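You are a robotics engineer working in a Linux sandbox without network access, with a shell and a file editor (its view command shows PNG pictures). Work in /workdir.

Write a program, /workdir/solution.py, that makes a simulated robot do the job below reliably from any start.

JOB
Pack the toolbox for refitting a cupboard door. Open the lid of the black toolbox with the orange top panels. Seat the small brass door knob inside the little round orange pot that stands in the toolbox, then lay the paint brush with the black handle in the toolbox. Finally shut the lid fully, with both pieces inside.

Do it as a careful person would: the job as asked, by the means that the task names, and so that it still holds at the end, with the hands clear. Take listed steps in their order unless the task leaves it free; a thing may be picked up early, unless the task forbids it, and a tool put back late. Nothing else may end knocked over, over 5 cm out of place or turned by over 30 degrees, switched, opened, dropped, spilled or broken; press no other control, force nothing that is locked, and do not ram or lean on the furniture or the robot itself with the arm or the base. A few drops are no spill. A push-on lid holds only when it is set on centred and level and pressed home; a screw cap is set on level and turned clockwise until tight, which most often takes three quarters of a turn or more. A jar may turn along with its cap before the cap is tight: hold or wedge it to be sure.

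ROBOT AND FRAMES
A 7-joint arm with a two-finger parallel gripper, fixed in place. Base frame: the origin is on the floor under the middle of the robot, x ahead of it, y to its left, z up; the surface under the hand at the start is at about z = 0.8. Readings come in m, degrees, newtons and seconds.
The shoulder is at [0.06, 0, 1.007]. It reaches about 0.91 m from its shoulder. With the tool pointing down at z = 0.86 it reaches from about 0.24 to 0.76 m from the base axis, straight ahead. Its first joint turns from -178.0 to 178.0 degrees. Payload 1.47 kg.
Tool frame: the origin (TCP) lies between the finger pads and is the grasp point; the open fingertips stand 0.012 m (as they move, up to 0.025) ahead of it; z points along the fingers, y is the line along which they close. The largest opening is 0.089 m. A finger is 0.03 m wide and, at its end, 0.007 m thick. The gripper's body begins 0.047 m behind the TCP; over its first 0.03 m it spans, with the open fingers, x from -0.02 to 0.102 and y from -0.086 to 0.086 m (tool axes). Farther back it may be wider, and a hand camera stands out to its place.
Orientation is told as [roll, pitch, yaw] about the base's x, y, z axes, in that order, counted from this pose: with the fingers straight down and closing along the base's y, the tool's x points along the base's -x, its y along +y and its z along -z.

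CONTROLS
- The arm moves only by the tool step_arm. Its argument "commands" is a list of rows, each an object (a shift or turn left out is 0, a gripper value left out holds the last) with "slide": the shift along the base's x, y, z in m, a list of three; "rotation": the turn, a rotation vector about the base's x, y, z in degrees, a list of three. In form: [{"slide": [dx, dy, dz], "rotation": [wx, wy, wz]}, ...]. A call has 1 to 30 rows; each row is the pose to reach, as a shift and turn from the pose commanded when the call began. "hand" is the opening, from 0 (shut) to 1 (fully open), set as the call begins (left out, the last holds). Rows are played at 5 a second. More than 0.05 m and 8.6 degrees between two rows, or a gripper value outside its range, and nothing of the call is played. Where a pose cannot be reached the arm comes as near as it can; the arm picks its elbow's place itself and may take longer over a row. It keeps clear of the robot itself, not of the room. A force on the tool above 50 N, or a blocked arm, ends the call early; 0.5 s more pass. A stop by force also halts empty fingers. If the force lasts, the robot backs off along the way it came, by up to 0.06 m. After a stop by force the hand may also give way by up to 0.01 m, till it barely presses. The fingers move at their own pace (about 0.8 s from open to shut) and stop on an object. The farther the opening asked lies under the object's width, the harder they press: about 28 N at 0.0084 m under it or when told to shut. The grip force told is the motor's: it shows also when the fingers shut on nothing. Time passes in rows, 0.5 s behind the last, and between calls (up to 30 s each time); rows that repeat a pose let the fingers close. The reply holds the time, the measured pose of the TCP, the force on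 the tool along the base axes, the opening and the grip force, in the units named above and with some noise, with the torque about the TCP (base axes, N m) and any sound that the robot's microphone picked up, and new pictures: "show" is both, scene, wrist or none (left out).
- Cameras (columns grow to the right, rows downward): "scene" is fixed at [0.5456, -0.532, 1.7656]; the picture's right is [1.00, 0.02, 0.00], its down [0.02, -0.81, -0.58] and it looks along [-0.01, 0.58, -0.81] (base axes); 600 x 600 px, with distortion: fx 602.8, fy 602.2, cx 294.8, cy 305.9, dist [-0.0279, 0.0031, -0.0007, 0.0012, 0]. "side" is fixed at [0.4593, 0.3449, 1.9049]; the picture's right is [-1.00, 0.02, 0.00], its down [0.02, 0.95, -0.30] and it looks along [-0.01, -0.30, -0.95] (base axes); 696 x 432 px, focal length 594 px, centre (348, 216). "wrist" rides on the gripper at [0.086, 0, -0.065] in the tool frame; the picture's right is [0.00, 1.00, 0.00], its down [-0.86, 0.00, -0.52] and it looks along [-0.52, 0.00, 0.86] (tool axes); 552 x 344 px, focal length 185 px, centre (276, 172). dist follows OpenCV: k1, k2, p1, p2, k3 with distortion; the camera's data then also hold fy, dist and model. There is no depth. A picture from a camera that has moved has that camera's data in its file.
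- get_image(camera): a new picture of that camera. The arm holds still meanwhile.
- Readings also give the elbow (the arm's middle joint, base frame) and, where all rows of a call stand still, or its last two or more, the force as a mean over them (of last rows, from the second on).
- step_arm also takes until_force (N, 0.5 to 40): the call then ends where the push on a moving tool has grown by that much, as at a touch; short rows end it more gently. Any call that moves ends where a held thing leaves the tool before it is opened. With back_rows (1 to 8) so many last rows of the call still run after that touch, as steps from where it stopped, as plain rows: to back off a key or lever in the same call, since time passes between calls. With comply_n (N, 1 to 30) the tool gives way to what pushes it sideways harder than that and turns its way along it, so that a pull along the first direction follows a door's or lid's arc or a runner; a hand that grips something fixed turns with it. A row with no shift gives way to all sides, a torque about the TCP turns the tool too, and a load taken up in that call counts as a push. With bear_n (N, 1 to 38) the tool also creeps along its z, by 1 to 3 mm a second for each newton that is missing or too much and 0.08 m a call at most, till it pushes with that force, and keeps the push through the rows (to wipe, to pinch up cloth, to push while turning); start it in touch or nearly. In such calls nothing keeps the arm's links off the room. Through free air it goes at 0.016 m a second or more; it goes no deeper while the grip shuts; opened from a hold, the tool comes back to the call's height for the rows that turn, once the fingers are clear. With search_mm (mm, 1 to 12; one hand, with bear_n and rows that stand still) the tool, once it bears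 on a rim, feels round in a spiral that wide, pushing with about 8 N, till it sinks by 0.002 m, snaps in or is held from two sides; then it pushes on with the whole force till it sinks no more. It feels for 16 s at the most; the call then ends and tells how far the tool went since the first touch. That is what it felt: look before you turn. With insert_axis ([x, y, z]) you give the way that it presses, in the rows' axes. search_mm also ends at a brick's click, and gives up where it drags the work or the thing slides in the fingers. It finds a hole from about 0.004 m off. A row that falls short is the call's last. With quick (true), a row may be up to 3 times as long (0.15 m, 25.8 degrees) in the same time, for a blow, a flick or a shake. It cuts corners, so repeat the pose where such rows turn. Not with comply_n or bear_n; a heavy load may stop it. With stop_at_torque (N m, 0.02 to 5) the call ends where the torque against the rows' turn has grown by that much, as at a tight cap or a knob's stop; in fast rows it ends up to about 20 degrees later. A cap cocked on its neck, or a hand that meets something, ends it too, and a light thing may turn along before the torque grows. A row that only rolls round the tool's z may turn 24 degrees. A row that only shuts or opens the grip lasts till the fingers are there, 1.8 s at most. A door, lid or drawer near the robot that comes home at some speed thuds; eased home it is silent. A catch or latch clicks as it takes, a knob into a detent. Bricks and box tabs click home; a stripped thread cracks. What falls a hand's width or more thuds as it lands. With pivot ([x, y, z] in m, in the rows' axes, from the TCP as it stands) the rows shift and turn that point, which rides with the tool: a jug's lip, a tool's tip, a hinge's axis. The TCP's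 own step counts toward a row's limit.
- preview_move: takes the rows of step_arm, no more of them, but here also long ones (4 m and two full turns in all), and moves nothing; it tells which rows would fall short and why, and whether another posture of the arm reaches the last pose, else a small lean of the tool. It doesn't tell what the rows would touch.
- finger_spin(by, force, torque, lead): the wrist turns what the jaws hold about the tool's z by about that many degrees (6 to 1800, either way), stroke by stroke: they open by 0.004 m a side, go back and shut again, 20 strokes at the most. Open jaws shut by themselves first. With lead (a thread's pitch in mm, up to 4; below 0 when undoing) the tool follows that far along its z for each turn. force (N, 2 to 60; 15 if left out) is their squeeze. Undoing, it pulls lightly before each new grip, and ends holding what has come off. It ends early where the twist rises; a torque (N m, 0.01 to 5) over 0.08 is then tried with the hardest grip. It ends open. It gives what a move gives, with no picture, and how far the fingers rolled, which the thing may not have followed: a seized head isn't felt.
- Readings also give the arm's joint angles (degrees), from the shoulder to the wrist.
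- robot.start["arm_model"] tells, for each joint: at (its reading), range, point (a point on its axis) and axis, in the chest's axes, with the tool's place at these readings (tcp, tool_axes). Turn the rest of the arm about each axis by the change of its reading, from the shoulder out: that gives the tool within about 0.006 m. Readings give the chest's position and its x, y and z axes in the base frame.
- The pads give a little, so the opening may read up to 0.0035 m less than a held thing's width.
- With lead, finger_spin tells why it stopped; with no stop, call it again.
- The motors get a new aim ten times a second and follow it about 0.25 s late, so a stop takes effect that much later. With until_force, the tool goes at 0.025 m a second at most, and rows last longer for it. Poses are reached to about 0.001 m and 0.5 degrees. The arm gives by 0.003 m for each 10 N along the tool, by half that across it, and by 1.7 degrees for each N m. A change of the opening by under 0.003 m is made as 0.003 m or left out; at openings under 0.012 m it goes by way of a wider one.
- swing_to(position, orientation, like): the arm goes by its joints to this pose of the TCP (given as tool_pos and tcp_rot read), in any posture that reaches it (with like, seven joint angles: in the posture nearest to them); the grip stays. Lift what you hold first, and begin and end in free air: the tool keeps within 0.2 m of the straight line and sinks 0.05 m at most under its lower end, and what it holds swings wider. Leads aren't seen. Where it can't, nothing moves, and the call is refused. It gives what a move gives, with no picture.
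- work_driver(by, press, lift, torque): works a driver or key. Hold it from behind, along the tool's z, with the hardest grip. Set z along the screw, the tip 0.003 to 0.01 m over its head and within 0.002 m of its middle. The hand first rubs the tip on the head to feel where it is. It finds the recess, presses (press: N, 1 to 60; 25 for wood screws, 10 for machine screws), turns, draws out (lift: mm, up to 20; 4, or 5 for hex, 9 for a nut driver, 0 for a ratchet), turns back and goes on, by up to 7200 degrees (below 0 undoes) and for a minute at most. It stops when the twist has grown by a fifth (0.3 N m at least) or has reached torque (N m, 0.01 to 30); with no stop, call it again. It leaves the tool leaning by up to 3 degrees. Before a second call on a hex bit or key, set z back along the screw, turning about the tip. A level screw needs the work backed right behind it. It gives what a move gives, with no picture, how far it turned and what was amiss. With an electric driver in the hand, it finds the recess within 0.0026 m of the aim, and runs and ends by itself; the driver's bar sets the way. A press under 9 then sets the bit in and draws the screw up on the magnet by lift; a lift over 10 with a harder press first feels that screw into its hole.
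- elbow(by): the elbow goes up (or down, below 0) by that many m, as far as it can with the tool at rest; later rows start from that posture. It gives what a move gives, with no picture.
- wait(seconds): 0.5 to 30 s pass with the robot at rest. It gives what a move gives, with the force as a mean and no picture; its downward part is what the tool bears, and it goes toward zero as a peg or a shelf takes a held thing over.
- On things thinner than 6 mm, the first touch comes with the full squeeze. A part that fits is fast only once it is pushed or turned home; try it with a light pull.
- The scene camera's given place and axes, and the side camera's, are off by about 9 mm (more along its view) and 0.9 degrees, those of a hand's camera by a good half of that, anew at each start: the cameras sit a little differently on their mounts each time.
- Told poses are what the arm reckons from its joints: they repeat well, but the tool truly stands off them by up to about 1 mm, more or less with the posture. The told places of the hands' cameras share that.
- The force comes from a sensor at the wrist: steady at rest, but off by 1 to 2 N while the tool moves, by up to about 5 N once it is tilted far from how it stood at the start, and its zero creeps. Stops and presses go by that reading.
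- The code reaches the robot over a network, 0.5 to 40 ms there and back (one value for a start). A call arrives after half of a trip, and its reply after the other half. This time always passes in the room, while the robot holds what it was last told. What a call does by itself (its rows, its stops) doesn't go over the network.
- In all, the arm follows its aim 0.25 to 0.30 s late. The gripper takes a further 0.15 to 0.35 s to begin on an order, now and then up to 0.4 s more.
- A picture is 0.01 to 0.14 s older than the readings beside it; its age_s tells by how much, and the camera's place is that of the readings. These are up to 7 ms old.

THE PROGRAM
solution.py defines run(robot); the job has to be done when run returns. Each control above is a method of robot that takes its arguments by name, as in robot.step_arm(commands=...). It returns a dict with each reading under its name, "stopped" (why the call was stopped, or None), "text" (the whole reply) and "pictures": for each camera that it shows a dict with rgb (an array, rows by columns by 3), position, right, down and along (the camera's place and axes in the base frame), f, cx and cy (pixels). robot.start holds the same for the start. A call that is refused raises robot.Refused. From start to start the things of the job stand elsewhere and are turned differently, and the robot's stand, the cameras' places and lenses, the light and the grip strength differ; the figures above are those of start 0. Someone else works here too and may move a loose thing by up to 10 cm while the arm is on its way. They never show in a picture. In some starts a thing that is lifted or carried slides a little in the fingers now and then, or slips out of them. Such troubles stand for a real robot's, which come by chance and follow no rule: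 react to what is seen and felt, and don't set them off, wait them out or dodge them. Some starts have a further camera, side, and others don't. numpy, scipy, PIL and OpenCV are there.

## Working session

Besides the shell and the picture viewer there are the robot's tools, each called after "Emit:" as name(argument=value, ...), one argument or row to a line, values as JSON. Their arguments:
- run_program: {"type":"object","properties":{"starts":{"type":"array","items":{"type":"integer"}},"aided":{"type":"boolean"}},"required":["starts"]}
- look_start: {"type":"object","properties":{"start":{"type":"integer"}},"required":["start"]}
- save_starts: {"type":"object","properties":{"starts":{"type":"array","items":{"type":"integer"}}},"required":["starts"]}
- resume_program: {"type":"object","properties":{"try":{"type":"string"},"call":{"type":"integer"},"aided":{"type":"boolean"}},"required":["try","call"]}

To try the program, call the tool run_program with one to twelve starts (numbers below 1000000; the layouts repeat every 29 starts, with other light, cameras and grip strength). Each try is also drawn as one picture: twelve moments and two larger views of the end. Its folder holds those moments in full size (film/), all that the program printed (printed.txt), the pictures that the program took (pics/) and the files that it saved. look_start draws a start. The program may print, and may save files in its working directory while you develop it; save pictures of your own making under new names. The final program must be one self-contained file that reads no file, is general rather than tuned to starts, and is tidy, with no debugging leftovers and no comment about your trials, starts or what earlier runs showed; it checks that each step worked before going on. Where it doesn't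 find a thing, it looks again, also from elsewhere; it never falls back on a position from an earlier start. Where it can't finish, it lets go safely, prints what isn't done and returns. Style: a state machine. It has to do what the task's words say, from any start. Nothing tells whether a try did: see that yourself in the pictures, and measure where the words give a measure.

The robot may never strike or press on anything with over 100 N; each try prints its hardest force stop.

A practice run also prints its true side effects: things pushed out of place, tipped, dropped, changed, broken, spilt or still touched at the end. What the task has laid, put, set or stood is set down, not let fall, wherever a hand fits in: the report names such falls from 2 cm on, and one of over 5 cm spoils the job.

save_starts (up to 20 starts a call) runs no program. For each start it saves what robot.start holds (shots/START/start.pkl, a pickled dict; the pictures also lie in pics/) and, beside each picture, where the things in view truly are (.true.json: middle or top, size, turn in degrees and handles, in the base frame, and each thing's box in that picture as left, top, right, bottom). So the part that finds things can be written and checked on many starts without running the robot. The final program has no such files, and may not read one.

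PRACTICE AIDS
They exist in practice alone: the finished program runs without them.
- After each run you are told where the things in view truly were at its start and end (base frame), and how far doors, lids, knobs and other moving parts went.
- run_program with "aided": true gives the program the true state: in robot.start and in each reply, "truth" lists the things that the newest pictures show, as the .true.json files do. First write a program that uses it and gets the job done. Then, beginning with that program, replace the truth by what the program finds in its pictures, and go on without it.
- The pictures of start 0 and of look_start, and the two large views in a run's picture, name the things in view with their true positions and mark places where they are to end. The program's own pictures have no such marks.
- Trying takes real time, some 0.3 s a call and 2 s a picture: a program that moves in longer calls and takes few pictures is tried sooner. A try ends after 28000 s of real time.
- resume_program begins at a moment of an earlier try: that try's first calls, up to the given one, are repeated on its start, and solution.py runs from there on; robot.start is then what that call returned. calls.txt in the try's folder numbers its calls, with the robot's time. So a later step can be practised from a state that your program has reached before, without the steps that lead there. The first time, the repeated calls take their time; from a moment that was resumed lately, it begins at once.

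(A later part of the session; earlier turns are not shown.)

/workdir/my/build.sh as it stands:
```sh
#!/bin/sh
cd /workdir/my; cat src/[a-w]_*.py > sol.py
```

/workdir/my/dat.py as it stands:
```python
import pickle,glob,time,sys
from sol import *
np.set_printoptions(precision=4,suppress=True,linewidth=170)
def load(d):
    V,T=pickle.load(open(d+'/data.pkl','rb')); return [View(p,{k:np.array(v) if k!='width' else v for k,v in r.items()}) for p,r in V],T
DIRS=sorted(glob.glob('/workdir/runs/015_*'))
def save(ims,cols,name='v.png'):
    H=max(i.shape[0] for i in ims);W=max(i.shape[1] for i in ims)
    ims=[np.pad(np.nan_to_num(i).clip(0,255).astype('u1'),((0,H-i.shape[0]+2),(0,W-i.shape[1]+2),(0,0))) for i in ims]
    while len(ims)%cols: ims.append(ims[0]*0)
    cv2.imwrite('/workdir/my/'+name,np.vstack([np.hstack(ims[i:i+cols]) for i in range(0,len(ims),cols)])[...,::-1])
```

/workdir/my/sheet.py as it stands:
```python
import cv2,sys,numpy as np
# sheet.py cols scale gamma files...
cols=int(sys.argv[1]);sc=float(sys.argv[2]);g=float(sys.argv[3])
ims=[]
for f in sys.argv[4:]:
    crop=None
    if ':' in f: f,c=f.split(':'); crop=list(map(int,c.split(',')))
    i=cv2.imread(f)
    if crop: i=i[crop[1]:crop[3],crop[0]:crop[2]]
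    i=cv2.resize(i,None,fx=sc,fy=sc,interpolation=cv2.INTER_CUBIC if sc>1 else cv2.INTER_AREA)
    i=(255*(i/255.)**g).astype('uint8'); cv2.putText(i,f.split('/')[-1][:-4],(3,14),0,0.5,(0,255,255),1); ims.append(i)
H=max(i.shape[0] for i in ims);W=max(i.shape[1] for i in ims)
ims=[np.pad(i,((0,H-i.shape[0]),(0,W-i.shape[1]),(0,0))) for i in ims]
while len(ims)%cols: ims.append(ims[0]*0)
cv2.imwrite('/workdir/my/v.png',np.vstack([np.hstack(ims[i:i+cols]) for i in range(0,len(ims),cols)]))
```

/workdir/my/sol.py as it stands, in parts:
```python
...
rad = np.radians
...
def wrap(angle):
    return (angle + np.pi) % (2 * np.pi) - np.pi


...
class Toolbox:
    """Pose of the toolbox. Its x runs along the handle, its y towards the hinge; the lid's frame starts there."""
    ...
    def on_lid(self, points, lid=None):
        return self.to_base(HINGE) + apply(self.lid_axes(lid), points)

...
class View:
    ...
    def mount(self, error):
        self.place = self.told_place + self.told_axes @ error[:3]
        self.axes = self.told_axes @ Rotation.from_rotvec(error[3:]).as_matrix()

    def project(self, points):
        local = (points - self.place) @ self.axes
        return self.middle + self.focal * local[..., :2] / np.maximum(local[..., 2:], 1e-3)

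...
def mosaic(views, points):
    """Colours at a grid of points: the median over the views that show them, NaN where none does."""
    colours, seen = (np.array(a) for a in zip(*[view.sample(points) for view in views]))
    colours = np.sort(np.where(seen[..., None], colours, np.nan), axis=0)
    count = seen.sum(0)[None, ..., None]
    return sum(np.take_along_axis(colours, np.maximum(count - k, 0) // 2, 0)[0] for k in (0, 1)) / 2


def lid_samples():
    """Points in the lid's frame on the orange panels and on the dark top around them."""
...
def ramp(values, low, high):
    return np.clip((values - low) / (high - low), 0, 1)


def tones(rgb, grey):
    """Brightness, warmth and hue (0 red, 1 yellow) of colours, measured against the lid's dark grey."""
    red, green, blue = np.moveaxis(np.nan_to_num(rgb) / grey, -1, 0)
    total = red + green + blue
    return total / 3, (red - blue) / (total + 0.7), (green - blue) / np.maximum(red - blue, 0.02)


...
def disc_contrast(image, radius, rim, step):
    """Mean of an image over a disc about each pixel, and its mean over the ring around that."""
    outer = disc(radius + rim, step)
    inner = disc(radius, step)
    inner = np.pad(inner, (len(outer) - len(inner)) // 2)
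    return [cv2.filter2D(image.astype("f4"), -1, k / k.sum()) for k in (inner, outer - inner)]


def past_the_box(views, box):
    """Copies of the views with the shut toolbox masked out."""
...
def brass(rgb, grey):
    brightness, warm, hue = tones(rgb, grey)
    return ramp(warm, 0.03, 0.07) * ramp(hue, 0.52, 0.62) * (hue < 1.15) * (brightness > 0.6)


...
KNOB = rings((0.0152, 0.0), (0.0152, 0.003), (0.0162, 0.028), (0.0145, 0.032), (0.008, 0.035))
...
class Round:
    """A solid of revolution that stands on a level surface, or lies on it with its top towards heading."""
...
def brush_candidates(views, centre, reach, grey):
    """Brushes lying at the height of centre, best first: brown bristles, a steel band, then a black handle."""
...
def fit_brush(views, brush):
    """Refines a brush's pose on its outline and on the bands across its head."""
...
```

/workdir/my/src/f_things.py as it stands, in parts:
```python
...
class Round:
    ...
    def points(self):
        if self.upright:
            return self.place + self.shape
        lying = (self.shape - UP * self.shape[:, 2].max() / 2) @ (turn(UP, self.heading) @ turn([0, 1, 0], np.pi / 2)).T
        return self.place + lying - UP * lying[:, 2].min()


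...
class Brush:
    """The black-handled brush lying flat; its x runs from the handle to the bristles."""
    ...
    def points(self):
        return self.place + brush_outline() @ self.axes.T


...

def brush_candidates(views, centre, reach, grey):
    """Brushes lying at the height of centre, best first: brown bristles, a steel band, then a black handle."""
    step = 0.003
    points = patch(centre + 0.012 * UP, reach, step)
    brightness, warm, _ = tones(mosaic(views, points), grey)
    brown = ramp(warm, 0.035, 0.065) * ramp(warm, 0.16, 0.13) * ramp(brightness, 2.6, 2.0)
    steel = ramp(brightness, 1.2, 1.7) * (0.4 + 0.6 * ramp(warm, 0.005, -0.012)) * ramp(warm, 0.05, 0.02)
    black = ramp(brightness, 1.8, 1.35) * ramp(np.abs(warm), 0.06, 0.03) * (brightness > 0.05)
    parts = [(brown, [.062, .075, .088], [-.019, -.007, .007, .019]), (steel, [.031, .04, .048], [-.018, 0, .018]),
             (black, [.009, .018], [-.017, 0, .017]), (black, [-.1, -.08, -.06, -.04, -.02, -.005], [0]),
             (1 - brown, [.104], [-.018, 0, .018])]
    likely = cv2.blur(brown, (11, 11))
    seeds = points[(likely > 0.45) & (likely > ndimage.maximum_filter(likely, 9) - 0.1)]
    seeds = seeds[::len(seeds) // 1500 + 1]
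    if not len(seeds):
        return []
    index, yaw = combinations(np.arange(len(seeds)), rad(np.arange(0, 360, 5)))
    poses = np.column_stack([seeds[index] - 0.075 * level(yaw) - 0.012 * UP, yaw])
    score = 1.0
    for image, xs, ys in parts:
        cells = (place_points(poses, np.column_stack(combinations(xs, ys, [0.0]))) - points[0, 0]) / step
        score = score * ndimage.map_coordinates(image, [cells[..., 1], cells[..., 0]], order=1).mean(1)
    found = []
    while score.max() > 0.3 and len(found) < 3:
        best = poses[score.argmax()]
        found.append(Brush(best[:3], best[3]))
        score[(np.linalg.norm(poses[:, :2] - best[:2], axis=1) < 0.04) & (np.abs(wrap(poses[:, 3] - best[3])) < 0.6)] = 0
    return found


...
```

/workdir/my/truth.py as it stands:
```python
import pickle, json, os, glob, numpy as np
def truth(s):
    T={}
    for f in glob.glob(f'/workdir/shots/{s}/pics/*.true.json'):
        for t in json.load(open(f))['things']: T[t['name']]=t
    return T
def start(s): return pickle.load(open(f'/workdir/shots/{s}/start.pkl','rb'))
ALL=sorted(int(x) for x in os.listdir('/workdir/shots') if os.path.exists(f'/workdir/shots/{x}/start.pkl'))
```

View /workdir/my/v.png

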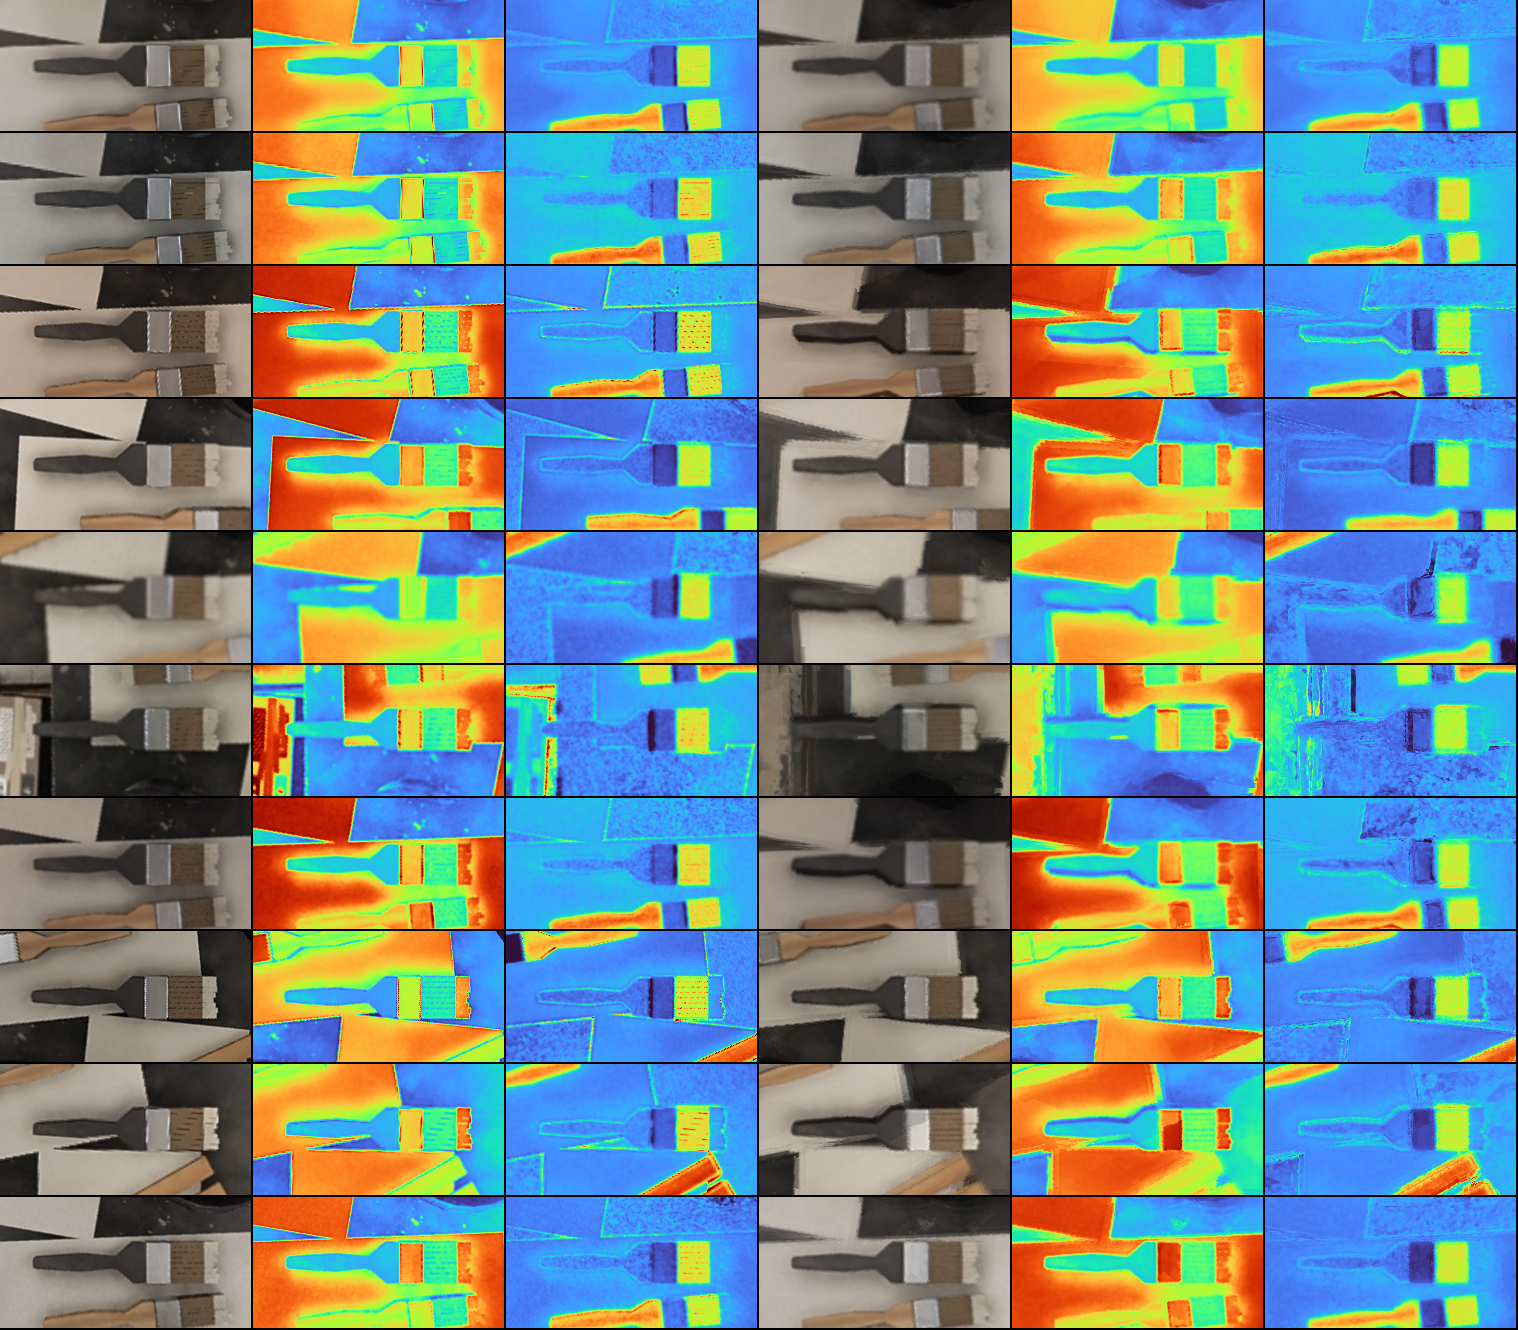

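```bash
cd /workdir/my; ./build.sh; cat > t13.py <<'E'
from dat import *
cal=pickle.load(open('cal.pkl','rb'))
for d in DIRS:
    V,T=load(d); p,m=cal[d]
    for v in V: v.mount(m)
    box=Toolbox(*p); t=time.time()
    grey=np.nanmedian(mosaic(V[:14],box.on_lid(lid_samples()[1])[None])[0],0)
    W=past_the_box(V[:14],box)
    C=brush_candidates(W,np.array([.3,0,.8]),0.9,grey); tb=T['paint brush'][0]; e=lambda c:np.round([*(1000*(c.place[:2]-tb['centre'][:2])),np.degrees(wrap(c.yaw-rad(tb['yaw'])))],1)
    C2=brush_candidates([V[17]],np.array([*tb['centre'][:2],.8]),0.25,grey)
    print(d[-2:],[e(c) for c in C],'|',[e(c) for c in C2],[e(fit_brush([V[17]],c)) for c in C2],'%.1f'%(time.time()-t))
E
python t13.py
```

```text
29 [array([-260.4,  135.6,  103. ])] | [array([ 2., -1., -2.]), array([ 134.4, -104.4, -107. ]), array([-60. , -32.5,  58. ])] [array([ 0.7, -0.3, -0.1]), array([ 130.4, -113.8, -112.1]), array([-59.3, -38.5,  52. ])] 0.7
30 [array([ 4., -4., -2.])] | [array([-1.,  2., -2.]), array([-57. , -32.5,  58. ])] [array([ 0.3, -1.3, -0.1]), array([-60.4, -39.1,  51.5])] 0.6
32 [array([-1., -1., -2.])] | [array([1.8, 1.5, 3. ]), array([-43.5, 155.2, -87. ]), array([ 72.7, -14.5,  63. ])] [array([0.5, 0.8, 0.2]), array([-38.8, 151.2, -90.7]), array([ 78.7, -13.8,  59.4])] 0.5
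37 [array([-2.8, -0.5, -2. ]), array([-201.5,    8.8,  -92. ]), array([-218.7,   38.5, -127. ])] | [array([-0.8, -1.5, -2. ]), array([-179. ,  -11.4,  -77. ]), array([-142.,  -25.,  -42.])] [array([-0.8, -0.2,  0.3]), array([-189.1,   -5.3,  -84.4]), array([-134.,  -19.,  -36.])] 0.5
39 [array([-0.5, -1.7,  1. ]), array([-148.4,   74.6,  -79. ]), array([-153.7,    6.5,  -89. ])] | [array([-0.5,  2.3,  1. ]), array([-147.7,  179.5,  -99. ]), array([-144. ,  129.7, -119. ])] [array([-0.5,  0.3,  0.1]), array([-142.4,  181.5,  -99. ]), array([-149.3,  127.7, -119.5])] 0.7
40 [array([ 0.,  3., -1.]), array([ 40. ,  -7.6, -36. ]), array([ -502.9, -1097. ,    79. ])] | [array([-1.,  2., -1.]), array([ 39.5, -11. , -31. ]), array([-144.7,  -21.5,   84. ])] [array([-1. ,  0.7, -0.1]), array([ 48.2, -17.8, -38.4]), array([-140.7,  -25.5,   88.5])] 0.5
47 [array([-6.,  1., -2.]), array([-492., -974.,  -92.]), array([-139.9,  101. , -102. ])] | [array([-1., -1., -2.]), array([61. , 48.3, 63. ])] [array([-1. , -0.3, -0.1]), array([65.7, 47.6, 58.9])] 0.5
50 [array([-1.5, -4.7, -1. ]), array([ -8., 145., 174.]), array([ 45., 123., 129.])] | [array([-0.5, -3.7, -1. ]), array([ 138.5, -146.3,  104. ]), array([ 139. , -134.7,   59. ])] [array([-1.2, -1.7,  0.9]), array([ 135.2, -144.3,  110. ]), array([ 143. , -138.7,   56.7])] 0.6
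54 [array([-1. , -0.6, -1. ])] | [array([-3. ,  0.4, -1. ]), array([ -93., -114.,  169.])] [array([0.4, 1.1, 0.4]), array([ -84.9, -120. ,  176.4])] 0.7
56 [array([-2., -3., -2.]), array([-126.4,  130. , -127. ]), array([56.4, 26. , 53. ])] | [array([-1., -1., -2.]), array([-133.4,  105.4, -107. ]), array([-129. ,   48.5,  -62. ])] [array([-0.3, -1. ,  0.3]), array([-129.4,  107.4, -105.6]), array([-123.7,   56.5,  -66.1])] 0.5
```

```bash
cd /workdir/my; python - <<'E'
import re
s=open('src/f_things.py').read()
a=s.index("    brown = ramp(warm, 0.035"); b=s.index("    if not len(seeds):")
s=s[:a]+'''    brown = ramp(warm, 0.035, 0.065) * ramp(warm, 0.16, 0.13) * ramp(brightness, 2.7, 2.2)
    steel = ramp(brightness, 1.2, 1.7) * (0.3 + 0.7 * ramp(warm, 0.01, -0.008)) * ramp(warm, 0.05, 0.02)
    black = ramp(brightness, 1.9, 1.45) * ramp(np.abs(warm), 0.06, 0.03) * (brightness > 0.05)
    parts = [(brown, [.062, .075, .088], [-.007, .007]), (brown, [.062, .088], [-.018, .018]),
             (steel, [.032, .04, .047], [-.018, 0]), (steel, [.032, .04, .047], [0, .018]),
             (black, [.009, .018], [-.017, 0, .017]), (black, [-.1, -.08, -.06], [0]), (black, [-.04, -.02, -.005], [0]),
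             (1 - brown, [.104], [-.018, 0, .018]), (1 - brown, [.062, .088], [-.033, .033])]
    inside, around = disc_contrast(brown, 0.021, 0.018, step)
    likely = (inside - around).ravel()
    order = np.argsort(-likely)[:1200]
    seeds = points.reshape(-1, 3)[order[likely[order] > 0.35]]
'''+s[b:]
s=s.replace("        found.append(Brush(best[:3], best[3]))\n","        found.append(Brush(best[:3], best[3])); found[-1].score=score.max()\n").replace("score.max() > 0.3 and len(found)","score.max() > 0.1 and len(found)")
open('src/f_things.py','w').write(s)
E
./build.sh; sed -i 's/\[e(c) for c in C\]/[(e(c),round(c.score,2)) for c in C]/; s/\[e(c) for c in C2\]/[(e(c),round(c.score,2)) for c in C2]/; s/,\[e(fit_brush(\[V\[17\]\],c)) for c in C2\]//' t13.py; python t13.py | sed 's/array//g; s/np.float64//g'
```

```text
29 [(([ 1., -1., -2.]), np.float32(1.0)), (([-261.9,  133. ,   98. ]), np.float32(0.19)), (([-55. , -35.3,  63. ]), np.float32(0.14))] | [(([ 2., -1., -2.]), np.float32(1.0)), (([134., -85., -92.]), np.float32(0.32)), (([-60. , -32.5,  58. ]), np.float32(0.1))] 0.7
30 [(([ 4., -1., -2.]), np.float32(1.0)), (([-55. , -35.3,  63. ]), np.float32(0.12))] | [(([-1., -1., -2.]), np.float32(1.0))] 0.6
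32 [(([ 2.,  2., -2.]), np.float32(0.96)), (([ 62.7, -12.5,  63. ]), np.float32(0.12)), (([-61.7, 124.5, -52. ]), np.float32(0.11))] | [(([ 3.,  3., -2.]), np.float32(0.95)), (([-37.5, 152.2, -87. ]), np.float32(0.2)), (([ 69.7, -12. ,  68. ]), np.float32(0.12))] 0.5
37 [(([-2.8, -0.5, -2. ]), np.float32(0.99)), (([-194.,   -2.,  -87.]), np.float32(0.46)), (([-222.4,   31.6, -117. ]), np.float32(0.22))] | [(([-0.8, -1.5, -2. ]), np.float32(1.0)), (([-179. ,  -11.4,  -77. ]), np.float32(0.39)), (([-141.5,  -24.7,  -37. ]), np.float32(0.16))] 0.5
39 [(([-0.5, -1.7,  1. ]), np.float32(0.96)), (([-148.4,   71.6,  -79. ]), np.float32(0.41)), (([-153.7,    6.5,  -89. ]), np.float32(0.24))] | [(([-4.,  2., -4.]), np.float32(1.0)), (([-147.7,  170.5,  -99. ]), np.float32(0.41)), (([-147.7,   85.5,  -89. ]), np.float32(0.29))] 0.7
40 [(([ 0.,  3., -1.]), np.float32(1.0)), (([ 40. ,  -7.6, -36. ]), np.float32(0.34)), (([ -502.9, -1106. ,    79. ]), np.float32(0.27))] | [(([-1.,  2., -1.]), np.float32(1.0)), (([ 39.5, -11. , -31. ]), np.float32(0.33)), (([-144.7,  -21.5,   84. ]), np.float32(0.19))] 0.6
47 [(([-3.,  1., -2.]), np.float32(1.0)), (([-490.9, -964. , -102. ]), np.float32(0.2)), (([-139.9,  101. , -102. ]), np.float32(0.15))] | [(([-1., -1., -2.]), np.float32(1.0)), (([-135.7,   92.5,  -97. ]), np.float32(0.15)), (([55. , 33.3, 63. ]), np.float32(0.13))] 0.5
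50 [(([-1.5, -1.7, -1. ]), np.float32(1.0)), (([ -5., 145., 174.]), np.float32(0.39)), (([ 49.5, 115.2, 124. ]), np.float32(0.25))] | [(([-0.5, -3.7, -1. ]), np.float32(1.0)), (([ 143., -172.,   84.]), np.float32(0.41)), (([140.4, -80.6,  99. ]), np.float32(0.24))] 0.5
54 [(([-1. ,  2.4, -1. ]), np.float32(0.83)), (([ -66.4, -128.4, -161. ]), np.float32(0.14)), (([-109. ,  -93.5,  154. ]), np.float32(0.12))] | [(([ 0. ,  3.4, -1. ]), np.float32(0.97)), (([-17.5, 195.7, 104. ]), np.float32(0.14)), (([ -93., -114.,  169.]), np.float32(0.12))] 0.7
56 [(([-2.,  0., -2.]), np.float32(0.96)), (([  23.1, -203. , -102. ]), np.float32(0.19)), (([-126.4,  133. , -127. ]), np.float32(0.19))] | [(([-1., -1., -2.]), np.float32(1.0)), (([-130.4,  111.4, -107. ]), np.float32(0.3)), (([-134.9,   67. ,  -82. ]), np.float32(0.2))] 0.6
```

```bash
cd /workdir/my; python - <<'E'
s=open('src/f_things.py').read()
s=s.replace("; found[-1].score=score.max()","").replace("score.max() > 0.1 and len(found)","score.max() > least and len(found)").replace("def brush_candidates(views, centre, reach, grey):","def brush_candidates(views, centre, reach, grey, least=0.6):")
open('src/f_things.py','w').write(s)
E
./build.sh; python t11.py
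```

```text
29 7 [5. 1.] [-2.5  0.4] False 1.3 | 1 1 [ 1. -1. -2.] [ 3.  1. -2.] [ 1.  -0.3 -0.1] 1.7 2.2 2.7
30 7 [ 2. -1.] [-1.5  0.8] False 1.4 | 1 1 [ 4. -1. -2.] [ 0. -2. -2.] [ 0.7 -1.3 -0.1] 1.6 2.1 2.6
32 12 [ 0. -2.] [-2.8  0.2] False 1.6 | 1 1 [ 2.  2. -2.] [-1.1 -1.1 -2. ] [ 0.2  0.9 -0.1] 1.7 2.3 2.8
37 16 [-1. -3.] [-1.8 -2.4] False 1.6 | 1 1 [-2.8 -0.5 -2. ] [-0.6 -1.9 -2. ] [-0.6  0.1  0.3] 1.7 2.2 2.7
39 12 [7. 1.] [-1.1 -4.2] False 3.1 | 1 1 [-0.5 -1.7  1. ] [2.1 0.6 1. ] [-0.6  0.6  0.1] 1.7 2.1 2.8
40 9 [1. 2.] [-0.2 -2.3] False 1.7 | 1 1 [ 0.  3. -1.] [-1.  2. -1.] [-1.   0.7 -0.1] 1.7 2.2 2.8
47 11 [ 4. -4.] [-3.2  0.1] False 2.8 | 1 1 [-3.  1. -2.] [-1.  0. -2.] [-1.   0.  -0.1] 1.6 2.1 2.6
50 7 [1. 3.] [ 1.3 -1.5] False 1.1 | 1 1 [-1.5 -1.7 -1. ] [-4.9  0.6 -1. ] [-0.9 -1.3  0.9] 1.6 2.1 2.5
54 10 [ 0. -9.] [-4.1 -1.1] False 1.1 | 1 1 [-1.   2.4 -1. ] [ 2.   2.9 -1. ] [ 0.   0.9 -0.1] 1.6 2.1 2.7
56 12 [-3.  1.] [-1.1 -0.1] True 2.2 | 1 1 [-2.  0. -2.] [-3. -1. -2.] [-0.3 -1.   0.3] 1.6 2.1 2.7
```

View /workdir/my/v.png

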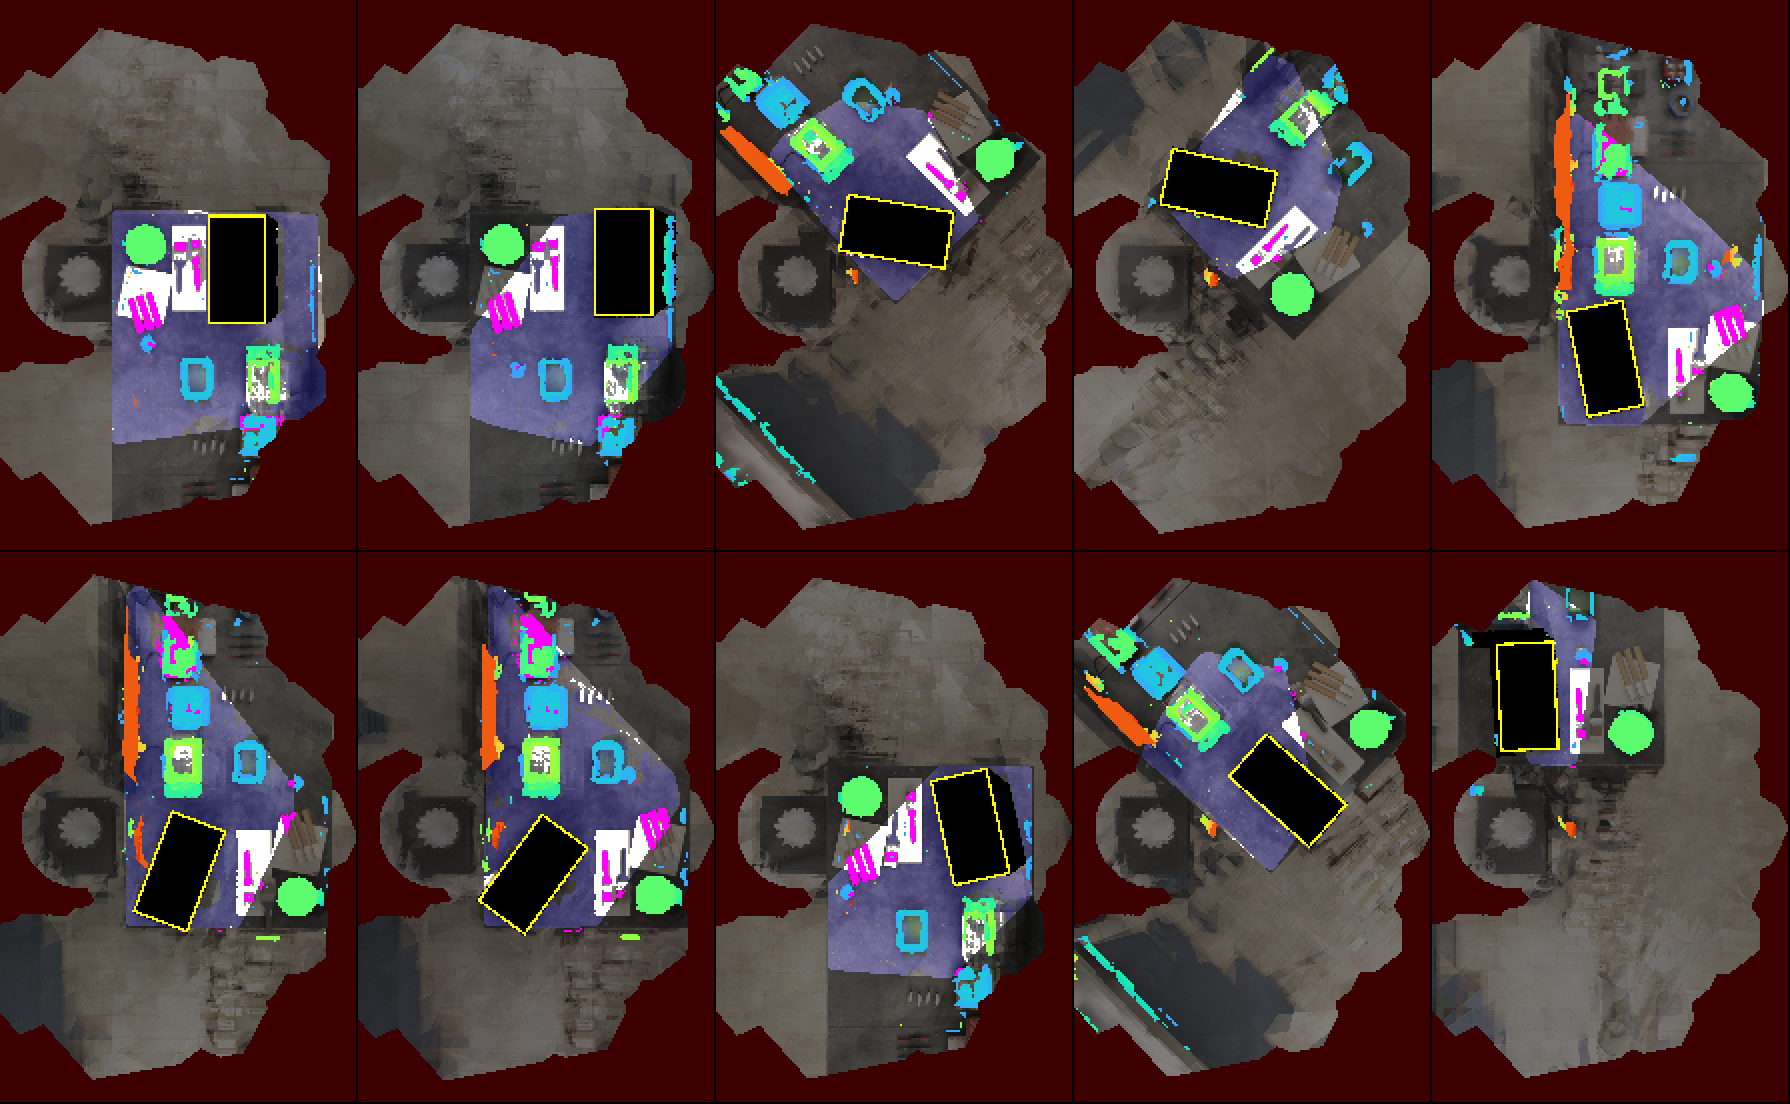

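```bash
cd /workdir/my; cat > t12.py <<'E'
from dat import *
cal=pickle.load(open('cal.pkl','rb'))
ims=[]
for d in DIRS:
    V,T=load(d); p,m=cal[d]
    for v in V: v.mount(m)
    box=Toolbox(*p)
    grey=np.nanmedian(mosaic(V[:14],box.on_lid(lid_samples()[1])[None])[0],0)
    c=np.array(T['cupboard knob'][0]['centre']); v=V[16]
    u=v.project(c).astype(int); R=24
    crop=v.rgb[u[1]-R:u[1]+R,u[0]-R:u[0]+R]; b,w,h=tones(crop,grey)
    f=lambda x,lo,hi: cv2.applyColorMap((255*ramp(x,lo,hi)).astype('u1'),cv2.COLORMAP_TURBO)[...,::-1]
    big=lambda x: cv2.resize(np.ascontiguousarray(x),None,fx=3,fy=3,interpolation=cv2.INTER_NEAREST)
    a=big(crop); 
    px=(v.project(Round(KNOB,[c[0],c[1],.8]).points())-u+R+.5)*3
    cv2.polylines(a,[cv2.convexHull(px.astype('i4'))],True,(0,255,0),1)
    ims+=[a,big(f(b,0,4)),big(f(w,-.05,.2)),big(f(h,0,1.2)),big(f(brass(crop,grey),0,1))]
save(ims,10)
E
python t12.py
```

```text
(no output)
```

View /workdir/my/v.png

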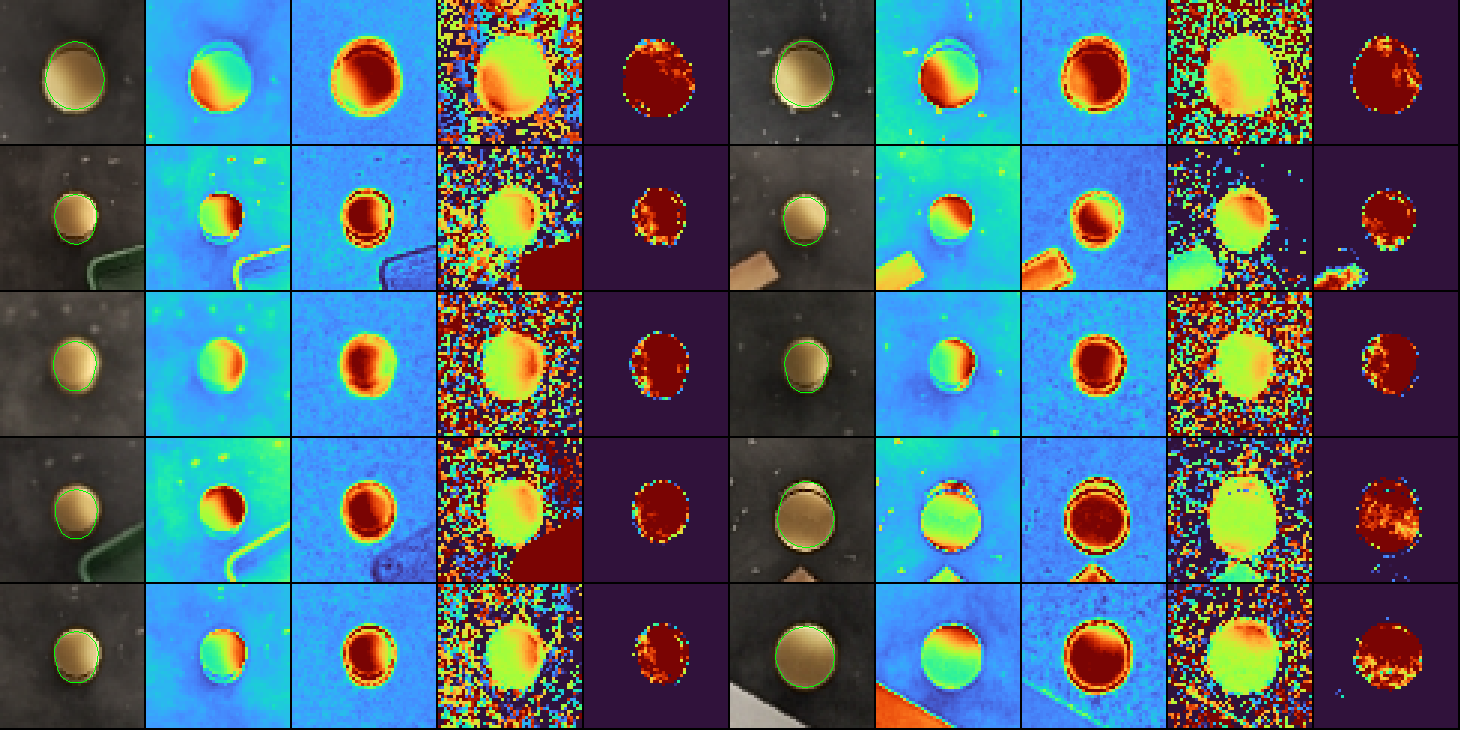

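```bash
cd /workdir/my; ls ../runs; ls ../runs/010_start60/pics | head -30; cat inside.txt | head -20; cat t7.py; python - <<'E'
import pickle
c=pickle.load(open('c60.pkl','rb')); print(type(c), len(c)); print([type(x) for x in c])
E
```

```text
003_start17
004_start5
005_start2
006_start0
006_start1
006_start10
006_start11
006_start12
006_start13
006_start14
006_start2
006_start4
006_start6
006_start8
006_start9
007_start14
008_start17
009_start17
010_start60
011_start17
012_start17
013_start46
014_start17
015_start29
015_start30
015_start32
015_start37
015_start39
015_start40
015_start47
015_start50
015_start54
015_start56
000_scene.json
000_scene.png
000_side.json
000_side.png
000_wrist.json
000_wrist.png
006_wrist.json
006_wrist.png
008_wrist.json
008_wrist.png
011_wrist.json
011_wrist.png
014_wrist.json
014_wrist.png
022_wrist.json
022_wrist.png
026_wrist.json
026_wrist.png
030_wrist.json
030_wrist.png
034_wrist.json
034_wrist.png
037_wrist.json
037_wrist.png
041_wrist.json
041_wrist.png
044_wrist.json
044_wrist.png
047_wrist.json
047_wrist.png
6_start4 40 {"F": [0.6, 6.2, 3.5], "back box": [0.126, -0.001, 0.828, 270.0, 0], "cross screwdriver": [-0.07, 0.003, 0.821, 0.0, 0]}
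_start11 40 {"F": [4.2, 1.7, 1.3], "back box": [0.125, -0.005, 0.828, 270.0, 0], "cross screwdriver": [-0.07, -0.0, 0.821, 0.0, 0]}
6_start6 40 {"F": [-5.9, -1.5, 3.7], "back box": [0.125, -0.004, 0.828, 270.0, 0]}
_start10 40 {"F": [2.8, -4.6, -0.5], "back box": [0.125, -0.004, 0.828, 270.0, 0]}
6_start0 40 {"F": [-6.2, -0.4, 2.5], "back box": [0.125, -0.0, 0.828, 270.0, 0], "cross screwdriver": [-0.07, 0.004, 0.821, 0.0, 0]}
6_start8 40 {"F": [-2.8, 6.1, 4.0], "back box": [0.125, -0.004, 0.828, 270.0, 0], "cross screwdriver": [-0.07, 0.001, 0.821, 0.0, 0]}
_start13 40 {"F": [-6.2, 0.3, 3.0]}
_start14 40 {"F": [-3.5, -4.1, 0.3], "back box": [0.124, -0.005, 0.828, 270.0, 0], "cross screwdriver": [-0.071, -0.0, 0.821, 0.0, 0]}
_start12 40 {"F": [5.6, 0.7, 2.3], "back box": [0.125, -0.003, 0.828, 270.0, 0]}
6_start2 40 {"F": [-2.1, -5.1, 1.0]}
6_start9 40 {"F": [2.9, -0.3, -12.3]}
6_start1 40 {"F": [4.8, -1.1, 1.7], "back box": [0.125, -0.005, 0.828, 270.0, 0], "cross screwdriver": [-0.07, -0.0, 0.821, 0.0, 0]}
from dat import *
import truth
room=Room(); room.set_heights(np.where(GRID_RADIUS>1.4,.9,BENCH))
for s in range(29):
    T=truth.truth(s); tb=T['toolbox']; box=Toolbox(*tb['centre'][:2],rad(tb['yaw'])); room.box=box; t=time.time()
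    r=plan_handle(room); o='%2d '%s
    o+='NO LID' if r is None else 'grip %s c %.1f q %s'%(np.round(r[0]*[1000,57.3,57.3,57.3,57.3]).astype(int),r[2],np.degrees(r[1][1]).astype(int))
    box.lid=LID_OPEN; pot=box.to_base([.125,-.005,.858])
    h,p,ro=combinations(rad(np.arange(0,360,15)),rad([0,10,20,30,40,50,60,-10,-20,-30]),rad([0,-12,12])); A=hand_frame(h,p,ro); P=pot-A[...,2]*(fingertip(.033)-.005)
    f=motions(room,[(P,A,dict(opening=.04,close=True)),(P+.05*UP,A,dict(opening=.04,close=True))],2*p**2+3*ro**2)
    o+=' | pot r %.2f '%np.hypot(pot[0]-.06,pot[1])+('NO' if not f else 'pitch %.0f roll %.0f c %.1f'%(np.degrees(p[f[0][0]]),np.degrees(ro[f[0][0]]),f[0][2]))
    print(o,'%.1fs'%(time.time()-t))
<class 'tuple'> 2
[<class 'numpy.ndarray'>, <class 'list'>]
```

```bash
cd /workdir/my; python sheet.py 3 1 0.6 ../runs/010_start60/pics/0{22,26,30,34,37,41}_wrist.png; ls ../runs/006_start0/pics ../runs/006_start1/pics; ls ../runs/006_start0
```

```text
../runs/006_start0/pics:
000_scene.json
000_scene.png
000_side.json
000_side.png
000_wrist.json
000_wrist.png
007_scene.json
007_scene.png
008_side.json
008_side.png
009_wrist.json
009_wrist.png

../runs/006_start1/pics:
000_scene.json
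000_scene.png
000_side.json
000_side.png
000_wrist.json
000_wrist.png
008_scene.json
008_scene.png
009_side.json
009_side.png
010_wrist.json
010_wrist.png
calls.txt
film
film.png
pics
printed.txt
solution.py
```

View /workdir/my/v.png

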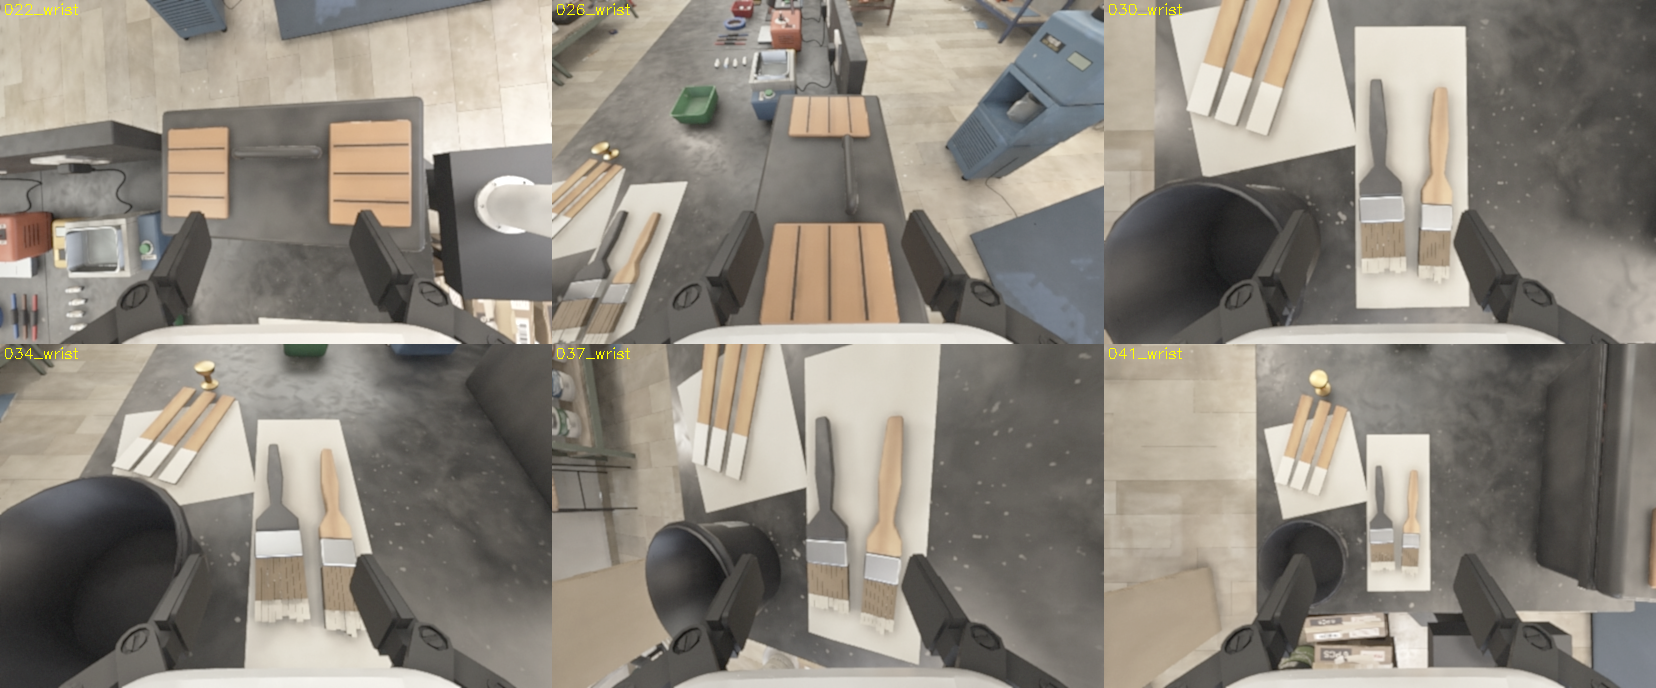

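```bash
cd /workdir/my; grep -l "find_shut_box" t*.py; cat $(grep -l "cal.pkl','wb" t*.py); nproc; free -g | head -2; cat ../runs/015_start29/printed.txt | tail -5
```

```text
t3.py
from dat import *
out={}
for d in DIRS:
    V,T=load(d); t=time.time(); b0=find_shut_box(V[:14]); b1,m1=fit_box(V[:14],b0,np.zeros(6)); b2,m=fit_box(V[:16],b1,m1); b,c=facing_right_way(V[:16],b2); c1=facing_right_way(V[:14],b2)[1]
    tb=T['toolbox'][0]; e=lambda b:np.round([*(1000*(b.centre[:2]-tb['centre'][:2])),np.degrees(wrap(b.yaw-rad(tb['yaw'])))],1)
    print(d[-2:],e(b0),e(b1),e(b),'%.1f %.1f'%(c,c1),np.round(1000*m,1),np.round(1000*(m-m1),1),'%.1f'%(time.time()-t)); out[d]=(b.pose(),m)
pickle.dump(out,open('cal.pkl','wb'))
2
               total        used        free      shared  buff/cache   available
Mem:               3           0           3           0           0           3
59 s real, 41 sim
```

```bash
cd /workdir/my; python sheet.py 3 1 0.6 ../runs/010_start60/pics/0{06,08,11,14}_wrist.png ../runs/006_start0/pics/009_wrist.png ../runs/006_start1/pics/010_wrist.png
```

```text
(no output)
```

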